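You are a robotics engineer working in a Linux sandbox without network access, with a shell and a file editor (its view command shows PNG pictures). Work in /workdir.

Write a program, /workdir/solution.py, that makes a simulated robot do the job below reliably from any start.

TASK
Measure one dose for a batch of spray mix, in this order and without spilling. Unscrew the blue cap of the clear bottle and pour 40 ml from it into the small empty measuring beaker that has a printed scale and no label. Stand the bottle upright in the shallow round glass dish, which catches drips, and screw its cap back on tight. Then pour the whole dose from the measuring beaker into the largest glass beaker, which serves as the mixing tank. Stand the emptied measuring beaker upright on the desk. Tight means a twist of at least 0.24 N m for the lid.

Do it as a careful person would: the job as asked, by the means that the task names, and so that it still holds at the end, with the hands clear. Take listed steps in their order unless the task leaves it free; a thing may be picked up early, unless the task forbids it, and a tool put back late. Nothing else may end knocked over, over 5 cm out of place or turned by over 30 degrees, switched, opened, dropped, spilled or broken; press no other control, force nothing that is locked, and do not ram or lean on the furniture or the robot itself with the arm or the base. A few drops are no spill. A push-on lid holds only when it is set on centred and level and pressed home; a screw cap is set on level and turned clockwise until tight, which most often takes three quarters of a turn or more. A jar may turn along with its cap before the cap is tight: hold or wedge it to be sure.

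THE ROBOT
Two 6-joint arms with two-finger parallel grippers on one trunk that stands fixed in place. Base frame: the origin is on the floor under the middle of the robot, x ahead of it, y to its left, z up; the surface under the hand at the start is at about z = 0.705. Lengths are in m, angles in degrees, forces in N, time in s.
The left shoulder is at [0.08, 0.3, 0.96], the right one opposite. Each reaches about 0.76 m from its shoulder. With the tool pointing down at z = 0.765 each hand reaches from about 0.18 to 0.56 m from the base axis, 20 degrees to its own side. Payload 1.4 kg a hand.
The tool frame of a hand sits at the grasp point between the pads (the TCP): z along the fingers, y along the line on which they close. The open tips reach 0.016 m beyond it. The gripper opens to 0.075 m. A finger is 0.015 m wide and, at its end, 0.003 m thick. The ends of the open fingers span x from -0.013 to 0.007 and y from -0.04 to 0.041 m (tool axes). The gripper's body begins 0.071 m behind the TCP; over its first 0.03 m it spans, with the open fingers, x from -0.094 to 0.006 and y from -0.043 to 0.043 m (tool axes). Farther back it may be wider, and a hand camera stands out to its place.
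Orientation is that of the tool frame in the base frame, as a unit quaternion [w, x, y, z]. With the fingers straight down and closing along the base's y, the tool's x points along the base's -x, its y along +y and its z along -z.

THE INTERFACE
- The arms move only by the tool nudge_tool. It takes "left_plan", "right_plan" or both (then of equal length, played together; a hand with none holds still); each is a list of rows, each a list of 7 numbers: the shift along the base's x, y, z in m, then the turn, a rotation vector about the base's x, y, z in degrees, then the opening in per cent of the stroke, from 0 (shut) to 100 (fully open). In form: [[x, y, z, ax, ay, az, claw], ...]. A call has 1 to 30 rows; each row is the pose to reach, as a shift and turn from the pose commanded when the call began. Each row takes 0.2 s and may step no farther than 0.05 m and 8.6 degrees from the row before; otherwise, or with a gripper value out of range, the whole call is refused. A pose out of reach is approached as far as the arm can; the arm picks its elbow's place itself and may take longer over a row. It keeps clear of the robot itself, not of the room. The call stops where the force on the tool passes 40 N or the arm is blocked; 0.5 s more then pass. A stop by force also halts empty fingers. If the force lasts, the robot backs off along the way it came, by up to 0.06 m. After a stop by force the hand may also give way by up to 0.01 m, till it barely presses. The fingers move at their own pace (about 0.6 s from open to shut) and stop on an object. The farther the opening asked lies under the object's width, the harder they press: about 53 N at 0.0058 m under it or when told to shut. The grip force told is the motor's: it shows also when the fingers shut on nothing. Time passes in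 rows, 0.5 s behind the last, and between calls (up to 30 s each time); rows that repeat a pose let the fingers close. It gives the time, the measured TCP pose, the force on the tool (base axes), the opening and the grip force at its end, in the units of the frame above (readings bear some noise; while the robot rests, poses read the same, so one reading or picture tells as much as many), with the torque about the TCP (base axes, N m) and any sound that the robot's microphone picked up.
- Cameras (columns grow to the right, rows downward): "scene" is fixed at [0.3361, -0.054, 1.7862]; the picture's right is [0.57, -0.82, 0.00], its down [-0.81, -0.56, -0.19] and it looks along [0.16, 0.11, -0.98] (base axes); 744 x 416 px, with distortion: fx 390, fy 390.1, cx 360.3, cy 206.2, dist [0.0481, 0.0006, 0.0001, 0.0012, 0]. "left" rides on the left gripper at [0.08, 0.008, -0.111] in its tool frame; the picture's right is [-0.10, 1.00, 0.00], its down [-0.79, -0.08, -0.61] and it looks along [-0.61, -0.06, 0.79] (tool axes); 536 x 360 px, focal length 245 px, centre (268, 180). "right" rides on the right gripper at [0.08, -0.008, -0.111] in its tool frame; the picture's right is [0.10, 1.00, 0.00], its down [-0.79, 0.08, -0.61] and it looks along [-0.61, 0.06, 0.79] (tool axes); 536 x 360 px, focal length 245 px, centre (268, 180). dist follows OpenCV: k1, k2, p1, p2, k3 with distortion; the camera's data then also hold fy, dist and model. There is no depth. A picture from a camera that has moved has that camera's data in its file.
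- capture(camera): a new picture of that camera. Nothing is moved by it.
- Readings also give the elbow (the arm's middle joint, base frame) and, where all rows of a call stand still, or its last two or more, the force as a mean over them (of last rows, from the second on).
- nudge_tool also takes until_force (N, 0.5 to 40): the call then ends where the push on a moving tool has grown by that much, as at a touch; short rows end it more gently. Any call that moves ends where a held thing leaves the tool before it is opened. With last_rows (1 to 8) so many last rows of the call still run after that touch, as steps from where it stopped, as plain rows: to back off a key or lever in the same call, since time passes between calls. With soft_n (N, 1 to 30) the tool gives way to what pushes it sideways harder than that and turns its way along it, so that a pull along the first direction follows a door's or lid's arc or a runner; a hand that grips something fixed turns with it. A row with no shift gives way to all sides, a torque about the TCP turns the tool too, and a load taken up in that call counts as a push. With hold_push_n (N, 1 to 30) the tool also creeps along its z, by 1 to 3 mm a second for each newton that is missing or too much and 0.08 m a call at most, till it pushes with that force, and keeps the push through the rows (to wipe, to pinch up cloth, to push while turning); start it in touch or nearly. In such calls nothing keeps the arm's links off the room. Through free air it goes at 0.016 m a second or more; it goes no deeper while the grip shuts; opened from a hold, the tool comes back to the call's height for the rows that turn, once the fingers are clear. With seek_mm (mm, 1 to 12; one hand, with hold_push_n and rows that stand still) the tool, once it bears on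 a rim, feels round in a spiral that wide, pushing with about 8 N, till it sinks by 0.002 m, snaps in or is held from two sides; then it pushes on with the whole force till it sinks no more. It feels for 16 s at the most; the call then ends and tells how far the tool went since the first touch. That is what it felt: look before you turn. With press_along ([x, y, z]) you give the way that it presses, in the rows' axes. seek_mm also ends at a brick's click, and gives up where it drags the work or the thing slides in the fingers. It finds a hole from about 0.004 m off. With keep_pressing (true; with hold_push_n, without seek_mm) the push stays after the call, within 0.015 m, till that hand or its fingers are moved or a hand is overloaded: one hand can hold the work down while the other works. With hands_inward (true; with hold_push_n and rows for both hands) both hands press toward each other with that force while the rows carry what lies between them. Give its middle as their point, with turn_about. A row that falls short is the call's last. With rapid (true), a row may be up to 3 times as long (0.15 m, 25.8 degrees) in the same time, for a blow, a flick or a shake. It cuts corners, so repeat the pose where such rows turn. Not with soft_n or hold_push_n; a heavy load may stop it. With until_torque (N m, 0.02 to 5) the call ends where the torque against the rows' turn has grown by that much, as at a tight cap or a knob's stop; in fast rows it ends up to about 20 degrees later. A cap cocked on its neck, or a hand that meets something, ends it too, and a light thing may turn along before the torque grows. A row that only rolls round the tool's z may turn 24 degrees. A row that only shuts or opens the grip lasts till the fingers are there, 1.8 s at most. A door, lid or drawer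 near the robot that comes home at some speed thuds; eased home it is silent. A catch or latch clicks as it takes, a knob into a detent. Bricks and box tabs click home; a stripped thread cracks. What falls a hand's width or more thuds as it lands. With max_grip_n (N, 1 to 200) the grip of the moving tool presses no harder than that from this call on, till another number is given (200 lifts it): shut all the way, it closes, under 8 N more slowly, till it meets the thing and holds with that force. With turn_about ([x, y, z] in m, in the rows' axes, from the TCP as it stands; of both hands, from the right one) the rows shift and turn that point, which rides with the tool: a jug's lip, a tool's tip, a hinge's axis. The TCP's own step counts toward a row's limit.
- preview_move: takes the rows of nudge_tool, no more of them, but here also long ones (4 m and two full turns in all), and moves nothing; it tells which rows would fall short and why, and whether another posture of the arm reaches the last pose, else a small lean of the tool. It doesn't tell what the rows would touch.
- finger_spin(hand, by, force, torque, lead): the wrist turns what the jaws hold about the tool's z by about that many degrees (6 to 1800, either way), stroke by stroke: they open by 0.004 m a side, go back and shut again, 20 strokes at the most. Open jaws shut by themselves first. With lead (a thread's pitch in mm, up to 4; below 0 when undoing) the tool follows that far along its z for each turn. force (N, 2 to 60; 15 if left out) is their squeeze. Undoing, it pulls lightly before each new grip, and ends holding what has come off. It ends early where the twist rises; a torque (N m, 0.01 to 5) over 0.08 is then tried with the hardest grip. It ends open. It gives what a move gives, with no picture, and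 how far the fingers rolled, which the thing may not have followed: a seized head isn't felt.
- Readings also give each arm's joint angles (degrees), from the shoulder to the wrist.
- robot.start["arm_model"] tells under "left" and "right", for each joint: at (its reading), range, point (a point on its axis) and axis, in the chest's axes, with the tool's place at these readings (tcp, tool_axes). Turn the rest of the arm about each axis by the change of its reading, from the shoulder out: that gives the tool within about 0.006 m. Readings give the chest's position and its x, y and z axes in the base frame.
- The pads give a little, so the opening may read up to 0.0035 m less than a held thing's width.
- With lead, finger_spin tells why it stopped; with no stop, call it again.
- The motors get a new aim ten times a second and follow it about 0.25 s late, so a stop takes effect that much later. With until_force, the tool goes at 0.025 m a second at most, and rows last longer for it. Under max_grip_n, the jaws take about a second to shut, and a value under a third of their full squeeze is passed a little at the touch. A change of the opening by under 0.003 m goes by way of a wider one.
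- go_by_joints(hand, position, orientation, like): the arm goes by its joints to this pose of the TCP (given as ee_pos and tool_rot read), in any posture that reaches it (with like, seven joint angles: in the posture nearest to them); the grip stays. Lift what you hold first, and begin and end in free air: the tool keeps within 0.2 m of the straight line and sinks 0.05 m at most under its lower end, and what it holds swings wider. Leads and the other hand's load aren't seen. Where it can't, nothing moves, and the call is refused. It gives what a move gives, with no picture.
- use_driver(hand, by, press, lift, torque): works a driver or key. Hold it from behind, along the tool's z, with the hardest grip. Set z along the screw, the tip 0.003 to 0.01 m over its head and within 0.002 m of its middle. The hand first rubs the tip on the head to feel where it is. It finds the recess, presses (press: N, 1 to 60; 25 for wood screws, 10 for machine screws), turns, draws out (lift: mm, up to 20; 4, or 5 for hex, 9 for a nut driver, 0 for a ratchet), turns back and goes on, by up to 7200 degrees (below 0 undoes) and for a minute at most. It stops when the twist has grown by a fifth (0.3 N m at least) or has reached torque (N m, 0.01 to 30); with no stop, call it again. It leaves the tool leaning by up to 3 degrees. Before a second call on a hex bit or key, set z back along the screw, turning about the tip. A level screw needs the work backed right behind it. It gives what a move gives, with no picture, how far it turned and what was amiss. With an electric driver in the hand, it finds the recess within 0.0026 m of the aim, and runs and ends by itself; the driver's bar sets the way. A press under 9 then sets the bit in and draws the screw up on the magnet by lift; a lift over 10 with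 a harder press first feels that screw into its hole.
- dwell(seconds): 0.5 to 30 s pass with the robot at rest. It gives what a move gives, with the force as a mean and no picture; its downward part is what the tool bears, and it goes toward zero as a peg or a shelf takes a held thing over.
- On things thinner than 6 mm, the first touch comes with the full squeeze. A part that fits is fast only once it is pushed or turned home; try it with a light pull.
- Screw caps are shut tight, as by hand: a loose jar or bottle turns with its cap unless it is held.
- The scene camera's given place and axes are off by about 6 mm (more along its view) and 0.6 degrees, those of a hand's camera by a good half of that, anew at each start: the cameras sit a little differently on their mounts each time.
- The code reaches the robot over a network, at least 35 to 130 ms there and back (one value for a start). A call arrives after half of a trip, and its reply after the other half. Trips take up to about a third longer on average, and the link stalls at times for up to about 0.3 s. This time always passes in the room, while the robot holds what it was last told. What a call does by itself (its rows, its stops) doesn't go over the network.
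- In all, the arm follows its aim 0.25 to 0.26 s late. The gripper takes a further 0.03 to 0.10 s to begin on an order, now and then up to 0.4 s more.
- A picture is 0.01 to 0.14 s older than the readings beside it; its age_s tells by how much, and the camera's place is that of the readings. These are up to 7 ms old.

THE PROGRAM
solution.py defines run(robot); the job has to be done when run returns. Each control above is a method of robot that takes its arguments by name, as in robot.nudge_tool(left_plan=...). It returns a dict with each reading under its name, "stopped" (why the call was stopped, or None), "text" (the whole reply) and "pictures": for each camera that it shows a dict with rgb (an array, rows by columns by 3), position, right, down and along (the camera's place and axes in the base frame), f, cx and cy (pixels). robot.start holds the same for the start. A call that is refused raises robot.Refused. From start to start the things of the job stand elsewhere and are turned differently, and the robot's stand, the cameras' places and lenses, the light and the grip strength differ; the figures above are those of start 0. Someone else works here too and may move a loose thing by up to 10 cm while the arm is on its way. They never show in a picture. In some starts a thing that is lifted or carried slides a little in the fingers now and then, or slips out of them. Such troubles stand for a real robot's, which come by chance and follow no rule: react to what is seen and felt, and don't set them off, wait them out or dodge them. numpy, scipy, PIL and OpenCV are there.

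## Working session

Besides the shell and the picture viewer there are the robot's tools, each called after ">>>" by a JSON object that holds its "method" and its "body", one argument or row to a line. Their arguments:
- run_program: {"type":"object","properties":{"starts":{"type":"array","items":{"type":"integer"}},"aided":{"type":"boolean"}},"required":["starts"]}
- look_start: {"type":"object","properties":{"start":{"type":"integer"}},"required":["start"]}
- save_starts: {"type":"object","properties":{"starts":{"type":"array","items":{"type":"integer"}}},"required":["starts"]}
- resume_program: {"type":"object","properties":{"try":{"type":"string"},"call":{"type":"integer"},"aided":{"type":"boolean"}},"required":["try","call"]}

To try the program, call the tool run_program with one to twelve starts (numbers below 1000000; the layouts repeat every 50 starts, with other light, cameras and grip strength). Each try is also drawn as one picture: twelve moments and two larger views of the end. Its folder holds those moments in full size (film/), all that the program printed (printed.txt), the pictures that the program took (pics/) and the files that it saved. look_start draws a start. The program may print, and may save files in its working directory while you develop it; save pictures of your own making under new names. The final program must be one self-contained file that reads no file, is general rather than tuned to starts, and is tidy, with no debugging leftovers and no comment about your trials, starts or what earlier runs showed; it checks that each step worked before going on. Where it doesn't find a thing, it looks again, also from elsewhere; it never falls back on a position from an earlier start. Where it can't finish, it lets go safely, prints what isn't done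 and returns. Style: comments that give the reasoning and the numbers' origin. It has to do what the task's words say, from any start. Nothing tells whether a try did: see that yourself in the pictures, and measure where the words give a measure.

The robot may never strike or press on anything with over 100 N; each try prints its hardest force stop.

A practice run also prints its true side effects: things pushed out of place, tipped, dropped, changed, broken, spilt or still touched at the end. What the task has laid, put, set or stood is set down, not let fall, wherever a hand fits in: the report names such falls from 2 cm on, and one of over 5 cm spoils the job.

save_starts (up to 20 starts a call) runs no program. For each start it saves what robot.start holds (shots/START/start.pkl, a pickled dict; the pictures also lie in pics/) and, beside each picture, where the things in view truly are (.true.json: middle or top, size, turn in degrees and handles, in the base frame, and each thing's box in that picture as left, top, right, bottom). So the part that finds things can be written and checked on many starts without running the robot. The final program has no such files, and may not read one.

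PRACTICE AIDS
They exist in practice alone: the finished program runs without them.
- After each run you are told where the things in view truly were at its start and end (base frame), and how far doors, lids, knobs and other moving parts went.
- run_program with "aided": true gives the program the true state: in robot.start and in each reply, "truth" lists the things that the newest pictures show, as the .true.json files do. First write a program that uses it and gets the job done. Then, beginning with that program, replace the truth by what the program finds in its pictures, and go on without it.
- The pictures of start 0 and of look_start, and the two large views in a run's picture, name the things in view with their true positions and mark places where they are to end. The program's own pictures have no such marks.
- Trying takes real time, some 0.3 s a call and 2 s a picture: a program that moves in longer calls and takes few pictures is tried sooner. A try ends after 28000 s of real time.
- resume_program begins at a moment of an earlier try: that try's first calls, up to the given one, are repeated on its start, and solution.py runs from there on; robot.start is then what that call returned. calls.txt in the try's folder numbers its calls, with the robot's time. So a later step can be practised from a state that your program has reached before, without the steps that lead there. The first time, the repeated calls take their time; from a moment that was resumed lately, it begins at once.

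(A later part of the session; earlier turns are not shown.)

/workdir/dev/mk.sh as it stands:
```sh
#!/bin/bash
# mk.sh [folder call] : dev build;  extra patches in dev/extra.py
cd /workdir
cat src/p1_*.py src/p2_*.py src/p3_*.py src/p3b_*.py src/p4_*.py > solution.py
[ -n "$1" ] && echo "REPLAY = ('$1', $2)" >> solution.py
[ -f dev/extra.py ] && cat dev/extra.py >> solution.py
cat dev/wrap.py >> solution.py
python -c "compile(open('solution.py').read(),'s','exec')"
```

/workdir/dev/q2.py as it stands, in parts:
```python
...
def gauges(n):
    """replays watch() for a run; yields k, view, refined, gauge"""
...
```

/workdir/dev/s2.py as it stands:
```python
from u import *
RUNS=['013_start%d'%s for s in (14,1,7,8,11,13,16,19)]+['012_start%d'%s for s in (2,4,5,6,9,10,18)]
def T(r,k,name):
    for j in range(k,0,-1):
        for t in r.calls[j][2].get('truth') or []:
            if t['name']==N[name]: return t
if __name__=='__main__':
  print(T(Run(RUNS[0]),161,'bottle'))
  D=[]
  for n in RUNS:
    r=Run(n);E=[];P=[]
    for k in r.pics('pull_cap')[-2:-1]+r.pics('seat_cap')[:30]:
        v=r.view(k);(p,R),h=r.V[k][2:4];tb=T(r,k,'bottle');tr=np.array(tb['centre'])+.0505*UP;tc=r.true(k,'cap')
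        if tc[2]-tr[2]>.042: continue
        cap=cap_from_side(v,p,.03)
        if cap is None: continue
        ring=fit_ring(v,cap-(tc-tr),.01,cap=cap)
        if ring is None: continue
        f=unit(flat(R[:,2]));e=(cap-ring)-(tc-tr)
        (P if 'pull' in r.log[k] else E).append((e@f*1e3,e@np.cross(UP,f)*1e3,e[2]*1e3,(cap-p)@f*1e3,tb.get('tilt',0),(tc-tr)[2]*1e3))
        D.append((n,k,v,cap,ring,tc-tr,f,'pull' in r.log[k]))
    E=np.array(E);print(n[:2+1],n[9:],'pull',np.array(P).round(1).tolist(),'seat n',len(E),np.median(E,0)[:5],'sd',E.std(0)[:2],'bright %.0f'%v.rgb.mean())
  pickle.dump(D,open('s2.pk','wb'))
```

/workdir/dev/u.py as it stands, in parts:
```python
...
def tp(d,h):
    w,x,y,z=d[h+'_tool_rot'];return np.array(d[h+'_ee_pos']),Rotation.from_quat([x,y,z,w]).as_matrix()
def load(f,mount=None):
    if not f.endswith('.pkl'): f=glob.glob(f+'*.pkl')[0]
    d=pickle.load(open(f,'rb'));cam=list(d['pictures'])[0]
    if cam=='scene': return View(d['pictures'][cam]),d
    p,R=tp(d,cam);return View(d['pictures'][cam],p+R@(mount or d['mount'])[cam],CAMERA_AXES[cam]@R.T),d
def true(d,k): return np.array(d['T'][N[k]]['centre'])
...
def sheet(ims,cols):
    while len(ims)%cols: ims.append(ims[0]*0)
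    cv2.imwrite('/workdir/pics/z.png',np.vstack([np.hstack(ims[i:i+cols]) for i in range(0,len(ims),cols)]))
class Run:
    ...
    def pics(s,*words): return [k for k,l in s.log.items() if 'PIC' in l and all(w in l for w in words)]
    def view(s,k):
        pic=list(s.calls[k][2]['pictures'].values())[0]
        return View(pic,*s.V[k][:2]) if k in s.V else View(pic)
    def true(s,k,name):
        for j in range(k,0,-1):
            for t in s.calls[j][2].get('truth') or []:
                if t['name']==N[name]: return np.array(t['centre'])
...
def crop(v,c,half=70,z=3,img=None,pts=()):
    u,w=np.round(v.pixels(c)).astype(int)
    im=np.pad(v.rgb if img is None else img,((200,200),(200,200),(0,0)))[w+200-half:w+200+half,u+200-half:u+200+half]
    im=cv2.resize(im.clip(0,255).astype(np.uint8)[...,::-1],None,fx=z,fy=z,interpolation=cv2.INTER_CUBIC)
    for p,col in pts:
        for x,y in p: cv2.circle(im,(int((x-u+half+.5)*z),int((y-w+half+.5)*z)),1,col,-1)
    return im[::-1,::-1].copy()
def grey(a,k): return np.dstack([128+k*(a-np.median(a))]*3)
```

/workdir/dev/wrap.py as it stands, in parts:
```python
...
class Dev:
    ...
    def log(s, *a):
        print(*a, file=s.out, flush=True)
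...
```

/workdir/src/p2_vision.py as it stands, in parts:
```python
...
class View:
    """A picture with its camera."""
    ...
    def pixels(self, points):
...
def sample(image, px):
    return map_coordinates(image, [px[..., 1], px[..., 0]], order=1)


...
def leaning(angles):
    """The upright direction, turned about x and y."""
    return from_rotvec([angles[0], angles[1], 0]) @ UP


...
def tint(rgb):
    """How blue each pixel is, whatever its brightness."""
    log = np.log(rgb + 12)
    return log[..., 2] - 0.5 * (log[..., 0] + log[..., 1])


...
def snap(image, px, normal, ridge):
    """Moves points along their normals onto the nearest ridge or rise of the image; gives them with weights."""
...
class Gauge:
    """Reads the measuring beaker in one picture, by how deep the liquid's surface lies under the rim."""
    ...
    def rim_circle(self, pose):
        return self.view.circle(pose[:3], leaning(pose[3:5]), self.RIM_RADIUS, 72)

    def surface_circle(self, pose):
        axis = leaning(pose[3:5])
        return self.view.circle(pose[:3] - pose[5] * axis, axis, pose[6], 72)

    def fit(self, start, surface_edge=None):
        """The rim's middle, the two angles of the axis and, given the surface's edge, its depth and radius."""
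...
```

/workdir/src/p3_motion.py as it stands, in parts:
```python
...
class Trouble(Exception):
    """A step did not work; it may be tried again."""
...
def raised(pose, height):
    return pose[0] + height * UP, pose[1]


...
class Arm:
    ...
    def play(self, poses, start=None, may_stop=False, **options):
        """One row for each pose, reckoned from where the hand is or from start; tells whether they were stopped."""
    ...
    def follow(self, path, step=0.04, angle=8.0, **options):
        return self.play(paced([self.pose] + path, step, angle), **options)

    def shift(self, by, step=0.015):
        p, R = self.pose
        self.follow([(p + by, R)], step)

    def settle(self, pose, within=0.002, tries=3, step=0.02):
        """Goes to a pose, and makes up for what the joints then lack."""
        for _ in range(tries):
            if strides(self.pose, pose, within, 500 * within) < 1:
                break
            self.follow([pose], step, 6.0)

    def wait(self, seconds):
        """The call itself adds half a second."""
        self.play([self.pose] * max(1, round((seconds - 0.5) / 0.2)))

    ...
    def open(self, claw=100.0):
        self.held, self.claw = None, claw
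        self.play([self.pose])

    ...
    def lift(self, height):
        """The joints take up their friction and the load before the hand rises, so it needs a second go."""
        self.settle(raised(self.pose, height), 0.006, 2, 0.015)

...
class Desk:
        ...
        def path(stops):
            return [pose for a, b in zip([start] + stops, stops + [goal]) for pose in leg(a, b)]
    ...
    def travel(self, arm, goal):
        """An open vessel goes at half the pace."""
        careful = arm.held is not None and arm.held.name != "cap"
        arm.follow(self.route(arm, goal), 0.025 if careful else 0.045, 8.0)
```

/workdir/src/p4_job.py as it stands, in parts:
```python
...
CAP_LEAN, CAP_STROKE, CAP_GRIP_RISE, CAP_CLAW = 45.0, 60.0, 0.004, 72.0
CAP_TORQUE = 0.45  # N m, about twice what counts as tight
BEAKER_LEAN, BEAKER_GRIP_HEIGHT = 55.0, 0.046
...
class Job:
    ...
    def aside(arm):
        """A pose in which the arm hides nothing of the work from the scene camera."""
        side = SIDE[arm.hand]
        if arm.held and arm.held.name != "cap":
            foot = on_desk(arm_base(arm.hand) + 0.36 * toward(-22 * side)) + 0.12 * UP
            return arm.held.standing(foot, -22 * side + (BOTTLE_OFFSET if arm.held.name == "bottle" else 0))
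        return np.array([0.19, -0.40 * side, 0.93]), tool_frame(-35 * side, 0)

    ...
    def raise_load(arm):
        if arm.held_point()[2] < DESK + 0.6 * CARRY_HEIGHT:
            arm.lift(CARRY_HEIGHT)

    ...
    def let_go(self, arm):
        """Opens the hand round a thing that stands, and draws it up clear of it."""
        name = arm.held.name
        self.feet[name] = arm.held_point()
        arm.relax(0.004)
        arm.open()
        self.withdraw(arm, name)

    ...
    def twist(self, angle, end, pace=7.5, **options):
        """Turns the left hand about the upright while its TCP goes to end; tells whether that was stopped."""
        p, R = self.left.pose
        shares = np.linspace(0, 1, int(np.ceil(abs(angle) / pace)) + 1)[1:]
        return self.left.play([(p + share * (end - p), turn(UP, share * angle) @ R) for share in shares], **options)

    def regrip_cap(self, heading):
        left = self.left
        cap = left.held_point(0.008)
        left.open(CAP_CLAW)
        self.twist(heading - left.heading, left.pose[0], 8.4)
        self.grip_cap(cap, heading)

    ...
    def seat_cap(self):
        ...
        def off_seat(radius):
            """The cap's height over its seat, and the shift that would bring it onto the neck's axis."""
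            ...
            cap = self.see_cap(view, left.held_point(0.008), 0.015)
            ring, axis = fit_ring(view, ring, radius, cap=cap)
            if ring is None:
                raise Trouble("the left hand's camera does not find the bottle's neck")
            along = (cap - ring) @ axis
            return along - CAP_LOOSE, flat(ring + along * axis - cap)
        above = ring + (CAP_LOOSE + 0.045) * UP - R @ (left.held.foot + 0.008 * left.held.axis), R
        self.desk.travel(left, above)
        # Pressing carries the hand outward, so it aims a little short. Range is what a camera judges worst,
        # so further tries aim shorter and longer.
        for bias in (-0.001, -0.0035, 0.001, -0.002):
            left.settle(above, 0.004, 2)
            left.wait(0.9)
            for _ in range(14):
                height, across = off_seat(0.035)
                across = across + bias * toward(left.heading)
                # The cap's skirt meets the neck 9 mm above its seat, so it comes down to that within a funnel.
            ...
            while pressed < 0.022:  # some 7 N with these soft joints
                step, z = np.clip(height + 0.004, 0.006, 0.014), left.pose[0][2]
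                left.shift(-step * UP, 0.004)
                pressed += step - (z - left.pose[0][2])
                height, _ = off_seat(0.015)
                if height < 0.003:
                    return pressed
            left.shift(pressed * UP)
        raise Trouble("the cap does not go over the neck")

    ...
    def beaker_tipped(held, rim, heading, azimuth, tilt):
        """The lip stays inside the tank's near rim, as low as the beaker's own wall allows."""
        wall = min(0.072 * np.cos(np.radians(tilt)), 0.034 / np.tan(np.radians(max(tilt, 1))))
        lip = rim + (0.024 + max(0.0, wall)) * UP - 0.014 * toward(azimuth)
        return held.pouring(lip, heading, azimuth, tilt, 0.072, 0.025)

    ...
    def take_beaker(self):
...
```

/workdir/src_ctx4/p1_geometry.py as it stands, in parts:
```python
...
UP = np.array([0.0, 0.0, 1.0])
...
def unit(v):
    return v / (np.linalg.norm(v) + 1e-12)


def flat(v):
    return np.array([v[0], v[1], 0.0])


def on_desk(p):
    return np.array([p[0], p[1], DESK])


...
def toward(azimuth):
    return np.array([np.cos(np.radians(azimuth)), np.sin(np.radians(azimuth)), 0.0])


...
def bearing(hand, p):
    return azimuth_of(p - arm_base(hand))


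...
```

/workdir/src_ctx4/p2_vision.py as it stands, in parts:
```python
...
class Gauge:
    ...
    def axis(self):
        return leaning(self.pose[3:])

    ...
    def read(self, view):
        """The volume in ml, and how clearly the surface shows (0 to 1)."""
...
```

View /workdir/pics/z.png

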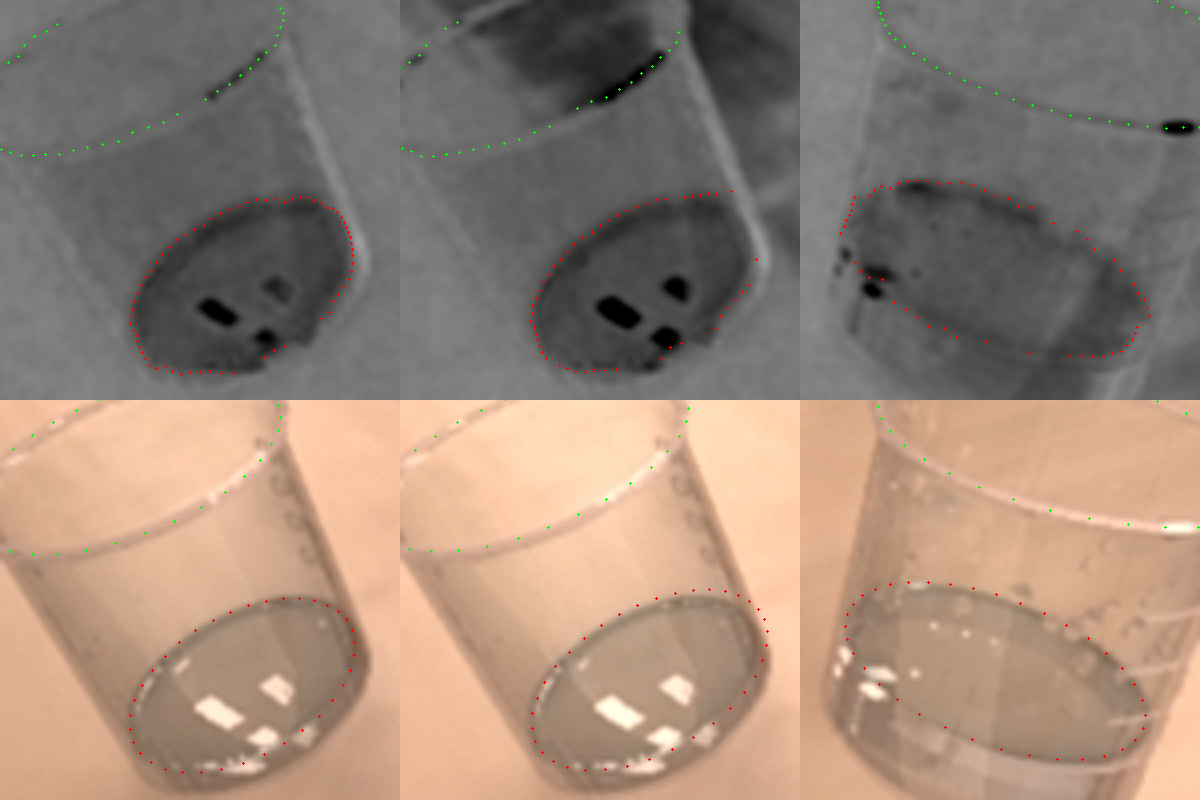

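```bash
cd /workdir/dev && cat > q5.py <<'EOF'
from u import *
import os
for n in sorted(d for d in os.listdir('/workdir/runs') if d[:3] in ('012','013','014')):
    r=Run(n);o=[]
    for cam in ('left','right','scene'):
        ks=[k for k in r.pics('PIC '+cam)]
        fr=np.array([(r.view(k).rgb>=252).mean((0,1)) for k in ks[::3]])
        md=np.median([np.percentile(r.view(k).rgb,75,axis=(0,1)) for k in ks[::6]],0)
        o.append('%s max%s p75%s'%(cam[0],(100*fr.max(0)).round().astype(int),md.astype(int)))
    print(n[:3],n[9:],*o)
v=Run('014_start53').view(142)
for c in range(3): print(np.histogram(v.rgb[...,c],[200,210,220,230,240,245,250,252,253,254,255,256])[0])
EOF
python q5.py | cut -c1-160
```

```text
012 1 l max[0 0 0] p75[134 106  94] r max[0 0 0] p75[150 145 134] s max[0 0 0] p75[162 170 167]
012 10 l max[2 2 1] p75[165 166 158] r max[0 0 0] p75[143 142 134] s max[0 0 0] p75[160 162 153]
012 18 l max[0 0 0] p75[165 167 156] r max[2 2 1] p75[205 203 194] s max[0 0 1] p75[172 170 160]
012 2 l max[0 0 0] p75[170 167 159] r max[0 0 0] p75[162 157 146] s max[0 0 1] p75[159 171 170]
012 4 l max[0 2 3] p75[171 177 171] r max[0 0 0] p75[161 157 147] s max[0 0 0] p75[176 178 166]
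012 5 l max[0 1 0] p75[185 180 165] r max[0 0 0] p75[149 146 138] s max[0 0 0] p75[169 162 149]
012 6 l max[0 0 0] p75[131 127 115] r max[0 0 0] p75[173 165 148] s max[0 0 0] p75[148 145 131]
012 9 l max[0 0 0] p75[188 187 173] r max[0 0 0] p75[151 137 128] s max[0 0 0] p75[162 160 148]
013 1 l max[0 0 0] p75[160 155 144] r max[0 0 0] p75[147 143 134] s max[0 0 0] p75[162 170 167]
013 11 l max[1 1 1] p75[174 170 164] r max[0 0 0] p75[160 155 146] s max[0 0 0] p75[191 188 180]
013 13 l max[2 3 2] p75[169 174 166] r max[0 0 0] p75[160 166 166] s max[0 1 1] p75[164 165 158]
013 14 l max[0 0 0] p75[151 147 129] r max[0 0 0] p75[159 151 130] s max[0 0 0] p75[149 138 117]
013 16 l max[0 0 0] p75[161 157 145] r max[0 0 0] p75[166 166 160] s max[0 0 0] p75[172 163 148]
013 19 l max[0 0 0] p75[181 171 160] r max[0 0 0] p75[166 155 135] s max[0 0 0] p75[178 168 149]
013 7 l max[1 1 1] p75[188 184 169] r max[0 0 0] p75[122 118 105] s max[0 0 0] p75[166 163 149]
013 8 l max[1 1 2] p75[196 191 183] r max[1 1 1] p75[204 197 186] s max[0 0 0] p75[161 152 138]
014 1 l max[0 0 0] p75[155 150 140] r max[0 0 0] p75[138 134 122] s max[0 0 0] p75[162 170 167]
014 14 l max[0 0 0] p75[148 144 125] r max[0 0 0] p75[146 140 121] s max[0 0 0] p75[149 138 117]
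014 15 l max[0 0 0] p75[158 154 143] r max[0 0 0] p75[147 150 144] s max[0 0 0] p75[144 145 144]
014 16 l max[0 0 0] p75[165 163 150] r max[0 0 0] p75[159 160 153] s max[0 0 0] p75[172 163 148]
014 17 l max[0 0 0] p75[171 167 155] r max[0 0 0] p75[168 162 157] s max[0 0 0] p75[165 158 144]
014 50 l max[0 1 1] p75[176 173 163] r max[0 0 0] p75[158 162 152] s max[0 0 0] p75[155 151 137]
014 53 l max[20  2  0] p75[209 164 135] r max[0 0 0] p75[188 179 170] s max[0 0 0] p75[170 162 146]
014 8 l max[3 3 2] p75[193 187 180] r max[0 0 0] p75[187 181 170] s max[0 0 0] p75[161 152 138]
[ 9020 12419 19781 12902  2734  1978   895   403   412   728  2089]
[3410  621   89   44   27   17    5    3   13   35   31]
[49 58 56 50  0  0  0  0  0  0  0]
```

```bash
cd /workdir/dev && cat > q6.py <<'EOF'
from u import *
from q2 import gauges
ims=[];ims2=[]
for n,ks in (('014_start53',(142,195)),('014_start50',(None,))):
  G=gauges(n)
  for k,v,_,g in G if ks[0] else G[-1:]:
    if ks[0] and k not in ks: continue
    b=cv2.GaussianBlur(tint(v.rgb),(0,0),.7)
    ims.append(crop(v,g.rim,40,5,grey(b,1500),[(g.rim_circle(g.pose)[0][::2],(0,255,0))])[80:320])
    ims2.append(crop(v,g.rim,40,5,None,[(g.rim_circle(g.pose)[0][::2],(0,255,0))])[80:320])
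    print(k,v.pixels(g.rim),g.fit.__name__)
sheet(ims+ims2,3)
EOF
python q6.py
```

```text
142 [418.1 150.5] fit
195 [ 67.8 153.5] fit
171 [148.9 167. ] fit
```

View /workdir/pics/z.png

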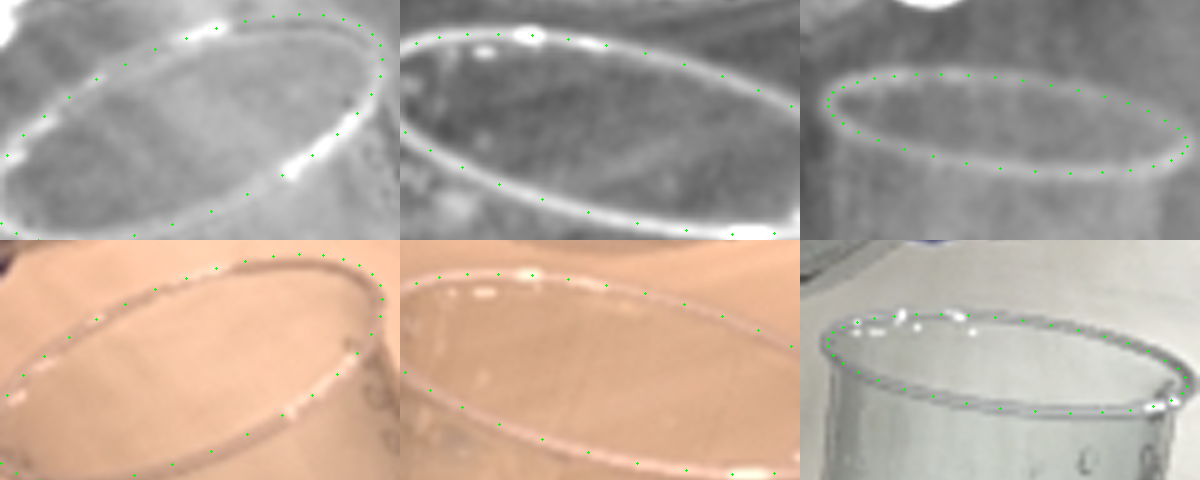

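```bash
cd /workdir/dev && cat > q7.py <<'EOF'
from u import *
from q2 import gauges
import os,multiprocessing as mp
if not os.path.exists('q7.pk'):
    D={}
    for n in sorted(d for d in os.listdir('/workdir/runs') if d[:3] in ('012','013','014')):
        D[n]=[(k,v.rgb.astype(np.uint8),v.position,v.axes,v.K,v.dist,v.f,f+.0705*a,a) for k,v,(s,f,a),g in gauges(n)]
    pickle.dump(D,open('q7.pk','wb'))
D=pickle.load(open('q7.pk','rb'))
def mk(x):
    v=View.__new__(View);v.rgb=x[1].astype(np.float32);v.position,v.axes,v.K,v.dist,v.f=x[2:7];return v
def snap2(image,px,normal,ridge):
    steps=np.arange(-2.0,2.1,0.25)
    def at(o): return sample(image,px[:,None]+(steps+o)[:,None]*normal[:,None])
    strength=at(0)-0.5*(at(2.5)+at(-2.5))
    peak=strength.max(1);best=strength.argmax(1)
    both=(at(0)-np.maximum(at(3),at(-3)))[np.arange(len(px)),best]
    weight=np.clip(strength-0.6*peak[:,None],1e-9,None)
    found=(strength[:,0]<peak)&(strength[:,-1]<peak)
    trust=np.clip((both-0.004)/0.015,0,1)*found
    return px+normal*(weight@steps/weight.sum(1))[:,None],normal,trust
class G2(Gauge):
    def __init__(self,view,rim,axis):
        self.view=view;self.pose=np.r_[rim,np.degrees([-axis[1],axis[0]])]
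        bluish=cv2.GaussianBlur(tint(view.rgb),(0,0),0.7)
        for _ in range(3):
            self.rim_edge=snap2(bluish,*self.rim_circle(self.pose),ridge=True);self.pose=self.fit(self.pose)
        self.rim,self.axis=self.pose[:3],leaning(self.pose[3:])
        self.red=cv2.GaussianBlur(np.log((view.rgb[...,0]+12)/(view.rgb[...,1]+12)),(0,0),0.7)
def vol(self):
    sight=unit(flat(self.rim-self.view.position))[:2]
    poses=[np.r_[self.rim,self.pose[3:]+lean*sight,depth,self.SURFACE_RADIUS] for depth in np.arange(0.03,0.07,0.0005) for lean in (-2,-1,0,1,2)]
    px,normal=(np.array(part) for part in zip(*map(self.surface_circle,poses)))
    steps=np.tanh((sample(self.red,px+1.8*normal)-sample(self.red,px-1.5*normal))/0.03).mean(1)
    pose=poses[steps.argmax()]
    for _ in range(3): pose=self.fit(pose,snap(self.red,*self.surface_circle(pose),ridge=False))
    return steps.max(),(self.EMPTY_DEPTH-pose[5]-(pose[6]-self.SURFACE_RADIUS))*self.ML_PER_M,pose[6]*1e3
if __name__=='__main__':
  for n,X in D.items():
    o=[]
    for x in (X[-3:] if '53' not in n else X[8:13]+X[-2:]):
        v=mk(x);a=Gauge(v,*x[7:]);b=G2(v,*x[7:]);A,B=vol(a),vol(b)
        res=((b.rim_circle(b.pose)[0]-b.rim_edge[0])*b.rim_edge[1]).sum(1)
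        o.append('%.1f/%.1f r%.1f/%.1f q%.2f e%.2f'%(A[1],B[1],A[2],B[2],b.rim_edge[2].mean(),np.sqrt((res**2*b.rim_edge[2]).sum()/b.rim_edge[2].sum())))
    print(n[:3],n[9:].rjust(2),' | '.join(o))
EOF
time python q7.py | cut -c1-300
```

```text
012  1 
012 10 32.5/32.6 r24.6/24.6 q0.95 e0.14 | 38.0/38.0 r23.4/23.4 q0.95 e0.12 | 40.1/40.2 r23.5/23.5 q0.95 e0.18
012 18 22.9/23.1 r23.8/23.7 q0.91 e0.18 | 35.4/35.4 r23.6/23.6 q0.90 e0.15 | 39.6/39.7 r23.5/23.5 q0.92 e0.18
012  2 24.3/24.3 r23.7/23.7 q0.86 e0.17 | 35.5/35.3 r24.6/24.6 q0.82 e0.21 | 40.5/40.5 r23.5/23.5 q0.83 e0.21
012  4 29.6/29.7 r23.4/23.4 q0.98 e0.22 | 38.3/38.3 r23.4/23.4 q0.97 e0.22 | 39.3/39.3 r23.4/23.4 q0.98 e0.16
012  5 37.4/37.6 r24.2/24.2 q0.93 e0.24 | 37.9/38.3 r23.3/23.3 q0.87 e0.35 | 40.6/40.9 r23.3/23.3 q0.94 e0.24
012  6 37.5/37.3 r23.9/23.9 q0.59 e0.33 | 38.9/38.6 r24.0/24.0 q0.58 e0.34 | 40.9/40.6 r24.1/24.1 q0.55 e0.43
012  9 18.5/18.7 r23.7/23.6 q0.82 e0.18 | 32.4/32.3 r24.7/24.7 q0.82 e0.19 | 39.2/39.3 r23.6/23.6 q0.87 e0.20
013  1 35.9/36.0 r23.4/23.4 q0.96 e0.15 | 38.0/38.1 r23.4/23.4 q0.96 e0.19 | 41.2/41.3 r23.4/23.4 q0.95 e0.17
013 11 29.2/29.3 r24.4/24.4 q0.78 e0.17 | 37.8/37.8 r23.4/23.4 q0.76 e0.16 | 39.3/39.3 r23.3/23.3 q0.79 e0.16
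013 13 27.2/27.3 r23.5/23.5 q0.93 e0.24 | 36.2/36.4 r23.6/23.6 q0.90 e0.21 | 39.4/39.6 r23.6/23.6 q0.87 e0.25
013 14 29.9/29.8 r23.4/23.5 q1.00 e0.18 | 37.3/37.3 r23.6/23.6 q1.00 e0.20 | 41.8/41.8 r23.5/23.5 q1.00 e0.21
013 16 29.1/29.2 r23.4/23.4 q0.87 e0.15 | 36.9/37.0 r23.4/23.4 q0.88 e0.16 | 39.6/39.6 r23.4/23.4 q0.89 e0.17
013 19 22.9/23.0 r23.5/23.5 q0.95 e0.23 | 33.7/33.7 r23.4/23.4 q0.94 e0.17 | 39.8/39.8 r23.3/23.3 q0.94 e0.18
013  7 37.4/37.4 r24.4/24.4 q1.00 e0.14 | 38.0/38.1 r23.5/23.5 q0.99 e0.14 | 40.3/40.4 r23.5/23.5 q0.99 e0.14
013  8 26.2/26.4 r24.6/24.6 q0.72 e0.30 | 36.1/35.9 r24.6/24.6 q0.71 e0.30 | 39.9/39.8 r23.6/23.6 q0.75 e0.34
014  1 32.4/32.5 r23.4/23.4 q0.93 e0.21 | 38.1/38.2 r23.4/23.4 q0.92 e0.20 | 39.7/39.8 r23.4/23.4 q0.93 e0.17
014 14 37.9/37.9 r24.4/24.4 q1.00 e0.17 | 38.9/39.0 r23.5/23.5 q1.00 e0.14 | 39.4/39.4 r23.6/23.6 q0.99 e0.20
014 15 25.8/25.9 r23.5/23.5 q0.90 e0.25 | 36.4/36.5 r24.5/24.5 q0.91 e0.20 | 40.5/40.6 r23.3/23.3 q0.87 e0.21
014 16 32.2/32.3 r23.5/23.5 q0.87 e0.15 | 38.0/38.2 r23.4/23.4 q0.87 e0.19 | 41.0/41.2 r23.3/23.3 q0.88 e0.19
014 17 28.2/28.2 r23.5/23.5 q0.75 e0.26 | 38.1/38.0 r23.4/23.4 q0.75 e0.21 | 39.1/39.1 r23.4/23.4 q0.76 e0.24
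014 50 32.4/32.3 r23.7/23.7 q0.80 e0.16 | 38.7/38.8 r23.6/23.6 q0.80 e0.22 | 40.5/40.4 r23.5/23.6 q0.74 e0.16
014 53 8.6/9.8 r23.0/23.0 q0.64 e0.40 | 17.5/14.5 r24.0/23.5 q0.60 e0.41 | 20.8/19.7 r23.5/23.6 q0.58 e0.52 | 18.2/18.2 r23.4/23.4 q0.94 e0.22 | 18.1/18.2 r23.4/23.4 q0.97 e0.19 | 38.2/38.4 r23.1/23.0 q1.00 e0.21 | 39.2/39.2 r23.0/22.9 q0.99 e0.16
014  8 36.0/35.8 r23.2/23.3 q0.74 e0.29 | 37.2/37.8 r23.6/23.5 q0.75 e0.37 | 41.7/40.9 r23.5/23.6 q0.71 e0.34
real	0m49.408s
user	0m47.996s
sys	0m1.561s
```

```bash
cd /workdir && python - <<'EOF'
def sub(f, a, b, n=1):
    s=open(f).read()
    assert s.count(a)==n, (f, a, s.count(a))
    open(f,'w').write(s.replace(a,b))
J='src/p4_job.py'
s=open(J).read()
a=s.index("        # Pressing carries the hand outward");b=s.index('        raise Trouble("the cap does not go over the neck")')
s=s[:a]+'''        for _ in range(3):
            left.settle(above, 0.004, 2)
            left.wait(0.9)
            for _ in range(14):
                height, across = off_seat(0.035)
                # The cap's skirt meets the neck 9 mm above its seat, so it comes down to that within a funnel.
                if height < 0.0135 and np.linalg.norm(across) < 0.0015:
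                    break
                funnel = 0.011 + np.clip(1.5 * (np.linalg.norm(across) - 0.002), 0.0, 0.012)
                down = np.clip(height - funnel, -0.012 if funnel > 0.014 else 0.0, 0.008)
                left.play([(left.pose[0] + across * (height > 0.008 or funnel < 0.014) - down * UP, R)])
            above, pressed = raised(left.pose, 0.025), 0.0
            # A hand that is held up gives way at its wrist and slides outward by half as much, so it draws inward
            # as it presses. That also hooks the cap's far edge, which hangs lowest, behind the neck.
            for _ in range(6):
                if np.linalg.norm(across) > 0.01:
                    break
                z = left.pose[0][2]
                step = np.clip(height + 0.002, 0.0, min(0.012, 0.022 - pressed))  # some 7 N with these soft joints
                left.shift(across - step * (UP + DRAW * toward(left.heading)), 0.004)
                pressed += step - (z - left.pose[0][2])
                height, across = off_seat(0.015)
                if height < 0.003:
                    return pressed
            left.shift(pressed * (UP + DRAW * toward(left.heading)))
'''+s[b:]
s=s.replace("CAP_TORQUE = 0.45","DRAW = 0.4\nCAP_TORQUE = 0.45")
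open(J,'w').write(s)
EOF
cat > dev/extra.py <<'EOF'

# ---- experiment
BIAS = np.zeros(3)
_cfs = cap_from_side
def cap_from_side(view, near, radius):
    c = _cfs(view, near, radius)
    return None if c is None else c - BIAS
_seat = Job.seat_cap
def seat_trials(self):
    global BIAS
    left = self.left
    for b in TRIALS:
        h = self.station[2] + CAP_STROKE
        BIAS = 0.001 * (b[0] * toward(h) + b[1] * toward(h + 90))
        DEV.log("    TRIAL", b)
        try:
            pressed = _seat(self)
        except Trouble as t:
            DEV.log("    FAILED", t); pressed = 0
        left.shift(pressed * UP)
        left.lift(0.035)
    BIAS = np.zeros(3)
    DEV.log("    TRIAL last")
    return _seat(self)
TRIALS = [(0, 0), (-2, 0), (2, 0), (0, 1), (0, -1), (-1, 0), (1, 0), (0, 0)]
Job.seat_cap = seat_trials
_tight = Job.screw_tight
def tight(self, heading, pressed):
    _tight(self, heading, pressed)
    self.regrip_cap(self.station[2])
    for q in (0.15, 0.24, 0.3, 0.36, 0.42, 0.5):
        h = self.left.heading
        s = self.twist(24, self.left.pose[0], 2.0, may_stop=True, until_torque=q)
        DEV.log("    UNDO", q, s, round(self.left.heading - h, 1))
        if not s: break
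        self.regrip_cap(self.station[2])
    self.regrip_cap(heading)
    _tight(self, heading, 0.0)
Job.screw_tight = tight
def spill(self):
    left = self.left
    self.take_beaker()
    self.raise_load(left)
    rim = on_desk(self.feet["beaker"]) + [0.02, 0.08, 0.06]
    h = bearing("left", rim)
    self.feet["tank"] = self.feet["tank"]
    t = lambda *ts: [self.beaker_tipped(left.held, rim + 0.06 * UP, h, h - 35, x) for x in ts]
    left.follow(t(0), 0.02)
    left.follow(t(*range(10, 126, 5)), 0.02, 4.0)
    left.wait(3)
    left.follow(t(*range(110, -1, -10)), 0.03, 8.0)
Job.empty_beaker = spill
Job.return_dish = lambda self: (self.let_go(self.right), self.desk.travel(self.right, self.aside(self.right)))
EOF
dev/mk.sh 014_start14 151; sed -n '150,153p' runs/014_start14/calls.txt | cut -c1-200
```

```text
150 186.8 s nudge_tool
151 186.9 s capture
152 189.2 s nudge_tool
153 190.0 s nudge_tool
```

>>> {"method": "resume_program", "body": {
  "try": "014_start14",
  "call": 151,
  "aided": true
}}

```text
start 14: the program ran to its end; ended at 740 s after 701 calls; force stops 0; side effects: beaker tipped; spilled 36 ml or g; beaker is still touched; something was spilt; picture: runs/015_start14/film.png
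truly, at the start (base frame, m): working methanol bottle middle [0.362, -0.327, 0.771], turned 51.0 degrees; one hundred millilitre beaker middle [0.4, -0.07, 0.741], turned -90.0 degrees; petri dish middle [0.382, -0.191, 0.712], turned -149.0 degrees; large beaker middle [0.325, 0.169, 0.768], turned -83.0 degrees; preparation desk middle [0.65, 0.275, 0.354], turned -90.0 degrees; lid middle [0.362, -0.327, 0.833], turned 51.0 degrees; white bench wipe middle [0.594, 0.268, 0.708], its own corners [[0.52, 0.336, 0.708], [0.526, 0.199, 0.71], [0.664, 0.2, 0.708], [0.657, 0.338, 0.71]], 100% lying open; blank data disc middle [0.61, -0.3, 0.706], turned -107.0 degrees; solvent beaker middle [0.58, 0.47, 0.741], turned -90.0 degrees; red-capped sample vial middle [0.57, 0.12, 0.725], turned -110.0 degrees; extract beaker middle [0.61, -0.15, 0.735], turned -90.0 degrees; sample vial middle [0.61, 0.12, 0.725], turned -72.0 degrees; green-capped standard vial middle [0.57, 0.08, 0.725], turned -101.0 degrees; sample vial middle [0.61, 0.1, 0.725], turned -85.0 degrees; sample vial middle [0.61, 0.08, 0.725], turned -98.0 degrees; white-capped blank vial middle [0.57, 0.04, 0.725], turned -74.0 degrees
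truly, at the end (base frame, m): working methanol bottle middle [0.363, -0.157, 0.775], turned 87.0 degrees; one hundred millilitre beaker middle [0.448, 0.044, 0.879], turned -161.0 degrees; petri dish middle [0.368, -0.163, 0.712], turned -138.0 degrees; large beaker middle [0.325, 0.169, 0.768], turned -83.0 degrees; preparation desk middle [0.65, 0.275, 0.354], turned -90.0 degrees; white-capped blank vial middle [0.57, 0.04, 0.725], turned -74.0 degrees; green-capped standard vial middle [0.57, 0.08, 0.725], turned -101.0 degrees; red-capped sample vial middle [0.57, 0.12, 0.725], turned -110.0 degrees; vial rack of the day middle [0.59, 0.05, 0.714], turned -90.0 degrees; sample vial middle [0.61, 0.04, 0.725], turned -107.0 degrees; sample vial middle [0.61, 0.02, 0.725], turned -70.0 degrees; lid middle [0.363, -0.157, 0.837], turned 110.0 degrees; sample vial middle [0.61, 0.08, 0.725], turned -98.0 degrees; sample vial middle [0.61, -0.02, 0.725], turned -96.0 degrees; sample vial middle [0.61, 0.1, 0.725], turned -85.0 degrees; sample vial middle [0.61, 0.12, 0.725], turned -72.0 degrees
truly, parts that move: timer clear key slides from 0 (shut) to 2 (open) mm: -0 at the start, -0 to -0 on the way, -0 at the end; timer start key slides from 0 (shut) to 2 (open) mm: -0 at the start, -0 to -0 on the way, -0 at the end; timer min key slides from 0 (shut) to 2 (open) mm: -0 at the start, -0 to -0 on the way, -0 at the end
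The measuring beaker holds 39.4 ml.
While trying to stand the measuring beaker on the desk: the measuring beaker was not empty
While trying to stand the measuring beaker on the desk: the left hand has no clear way
While trying to stand the measuring beaker on the desk: the left hand has no clear way
While trying to free the left hand: the left hand has no clear way
While trying to free the left hand: the left hand has no clear way
While trying to free the left hand: the left hand has no clear way
Not done: stand the measuring beaker on the desk.
```

```bash
cd /workdir; grep -n "TRIAL\|FAILED\|UNDO\|volume" runs/015_start14/log.txt | tail -22 | cut -c1-100 | tr '\n' ';'; echo; cd dev; python - <<'EOF'
from u import *
from s2 import T
r=Run('015_start14');out=[]
for l in open('/workdir/runs/015_start14/log.txt'):
    if 'TRIAL' in l or 'FAILED' in l: print(''.join(out));out=[l.strip()+' '];continue
    if l[0].isdigit():
        k=int(l.split()[0])
        if 'seat_cap>shift' in l:
            def st(k):
                tb=T(r,k,'bottle');e=r.true(k,'cap')-np.array(tb['centre'])-.066*UP;R=tp(r.calls[k][2] if 'left_ee_pos' in r.calls[k][2] else r.calls[k-1][2],'left')[1];f=unit(flat(R[:,2]))
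                return '(%.0f,%.0f,%.0f)'%(e@f*1e3,e@np.cross(UP,f)*1e3,e[2]*1e3)+('b%d'%tb['tilt'] if tb['tilt'] else '')
            out.append(('' if 'seat_cap>shift' in r.log[k-2] else ' || t%d '%T(r,k-1,'cap')['tilt']+st(k-1))+'>'+st(k))
print(''.join(out))
EOF
cd ..; grep -B3 "UNDO" runs/015_start14/log.txt | grep "twist\|UNDO" | cut -c1-260
```

```text
200:    volume 37.9 calm 0.75 (48.2,24.4);208:    volume 38.9 calm 0.80 (48.5,23.5);216:    volume 39.4 calm 0.81 (48.2,23.6);251:    TRIAL (0, 0);328:    TRIAL (-2, 0);374:    TRIAL (2, 0);529:    FAILED the cap does not go over the neck;533:    TRIAL (0, 1);572:    TRIAL (0, -1);723:    FAILED the cap does not go over the neck;727:    TRIAL (-1, 0);808:    TRIAL (1, 0);955:    FAILED the cap does not go over the neck;959:    TRIAL (0, 0);1101:    FAILED the cap does not go over the neck;1105:    TRIAL last;1307:    UNDO 0.15 True 0.5;1314:    UNDO 0.24 True 0.8;1331:    UNDO 0.3 True 2.1;1348:    UNDO 0.36 True 1.8;1362:    UNDO 0.42 False 21.8;1431:    volume 19.7 calm 0.73 (59.6,23.4);

TRIAL (0, 0)  || t4 (2,-1,12)>(4,-0,9)>(7,-0,9)>(7,-0,9)>(6,0,9)>(1,0,9)>(-0,-1,8)>(-6,-1,9) || t4 (2,-0,11)>(0,0,-0)
TRIAL (-2, 0)  || t4 (0,0,10)>(0,1,4)>(0,1,-1)b1
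TRIAL (2, 0)  || t2 (4,-1,8)b1>(10,0,9)>(10,0,10)>(8,0,10)>(4,-0,10)>(4,0,10)>(2,-0,10)>(-10,-0,9) || t3 (5,-1,9)>(9,-0,9)>(8,0,9)>(8,-1,10)>(4,-0,10)>(2,-0,10)>(2,-0,10)>(-10,1,9) || t3 (4,-0,12)>(9,-0,9)>(9,-0,9)>(9,-0,10)>(7,-0,10)>(4,-1,10)>(4,-1,10)>(-9,-2,9)
FAILED the cap does not go over the neck 
TRIAL (0, 1)  || t3 (2,1,12)>(0,0,3)>(1,2,-1)b1
TRIAL (0, -1)  || t2 (3,-1,11)b1>(5,-1,8)b1>(5,-1,10)>(5,-1,10)>(5,-1,10)>(4,-1,10)>(2,-1,10)>(-10,-2,9) || t2 (1,-2,10)>(6,-1,9)>(8,-1,9)>(8,-1,10)>(3,-1,10)>(3,-1,10)>(1,-2,10)>(-11,-2,9) || t2 (3,-1,9)>(8,-1,9)>(8,-1,10)>(7,-0,10)>(5,-1,10)>(1,-0,10)>(1,-0,10)>(-11,-2,9)
FAILED the cap does not go over the neck 
TRIAL (-1, 0)  || t2 (1,-2,11)>(5,-1,9)>(6,-1,9)>(6,-1,10)>(5,-1,10)>(-2,0,8)>(-2,0,8)>(-11,1,9) || t3 (1,-0,10)>(-0,1,-1)b1
TRIAL (1, 0)  || t2 (4,-0,10)b1>(8,2,8)b1>(9,1,10)>(8,2,10)>(4,1,10)>(-2,0,8)>(-2,0,8)>(-11,0,9) || t2 (4,0,10)>(7,1,9)>(8,0,10)>(8,0,10)>(7,-0,10)>(3,-1,11)>(1,-0,10)>(-11,-1,9) || t2 (4,-1,10)>(9,-0,9)>(9,-0,10)>(9,-0,10)>(3,-1,10)>(3,-1,10)>(2,-1,10)>(-10,-2,9)
FAILED the cap does not go over the neck 
TRIAL (0, 0)  || t2 (2,-1,9)>(8,-1,9)>(8,0,10)>(8,0,10)>(5,-1,10)>(1,-0,10)>(-2,0,8)>(-11,0,9) || t2 (2,-0,10)>(7,1,9)>(7,-0,9)>(7,-0,10)>(5,1,10)>(5,-1,10)>(0,0,10)>(-13,0,9) || t2 (2,-0,11)>(4,-0,9)>(7,-0,9)>(7,-0,10)>(6,0,10)>(6,0,10)>(1,0,10)>(-11,-2,9)
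FAILED the cap does not go over the neck 
TRIAL last  || t2 (3,-1,11)>(8,0,9)>(8,0,10)>(8,0,10)>(4,-0,10)>(1,0,10)>(1,0,10)>(-9,-1,9) || t2 (2,-0,10)>(8,0,9)>(8,0,10)>(8,0,10)>(4,0,10)>(3,-1,10)>(3,-1,10)>(-9,-2,9) || t3 (1,0,5)>(1,2,-1)b1
736 t598 recap>tight>twist L12 d(0,0,0) r(-0,0,24) c0 ->(366,-174,844) F(-7,6,0) M(-2,8,7) o32.5 until_torque=0.15 STOP:stopped in row 2 (left hand): the torque grew by the amount asked; the commanded pose is now the measured one TXT:stopped in row 2 (left han
    UNDO 0.15 True 0.5
741 t602 recap>tight>twist L12 d(0,0,0) r(0,-0,24) c0 ->(365,-175,849) F(-8,7,-1) M(-19,0,30) o32.1 until_torque=0.24 STOP:stopped in row 3 (left hand): the torque grew by the amount asked; the commanded pose is now the measured one TXT:stopped in row 3 (left 
    UNDO 0.24 True 0.8
753 t610 recap>tight>twist L12 d(0,0,0) r(0,0,24) c0 ->(364,-175,847) F(-8,7,-0) M(-10,12,17) o32.3 until_torque=0.3 STOP:stopped in row 3 (left hand): the torque grew by the amount asked; the commanded pose is now the measured one TXT:stopped in row 3 (left h
    UNDO 0.3 True 2.1
765 t619 recap>tight>twist L12 d(0,0,0) r(-0,0,24) c0 ->(363,-176,845) F(-6,6,0) M(-13,7,15) o32.3 until_torque=0.36 STOP:stopped in row 3 (left hand): the torque grew by the amount asked; the commanded pose is now the measured one TXT:stopped in row 3 (left h
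    UNDO 0.36 True 1.8
775 t629 recap>tight>twist L12 d(0,0,0) r(-0,-0,24) c0 ->(362,-177,850) F(3,-2,2) M(-24,-6,-15) o32.8 until_torque=0.42 |B(366,-161,776) t1 y89 |L(367,-161,838) t1 y137
    UNDO 0.42 False 21.8
```

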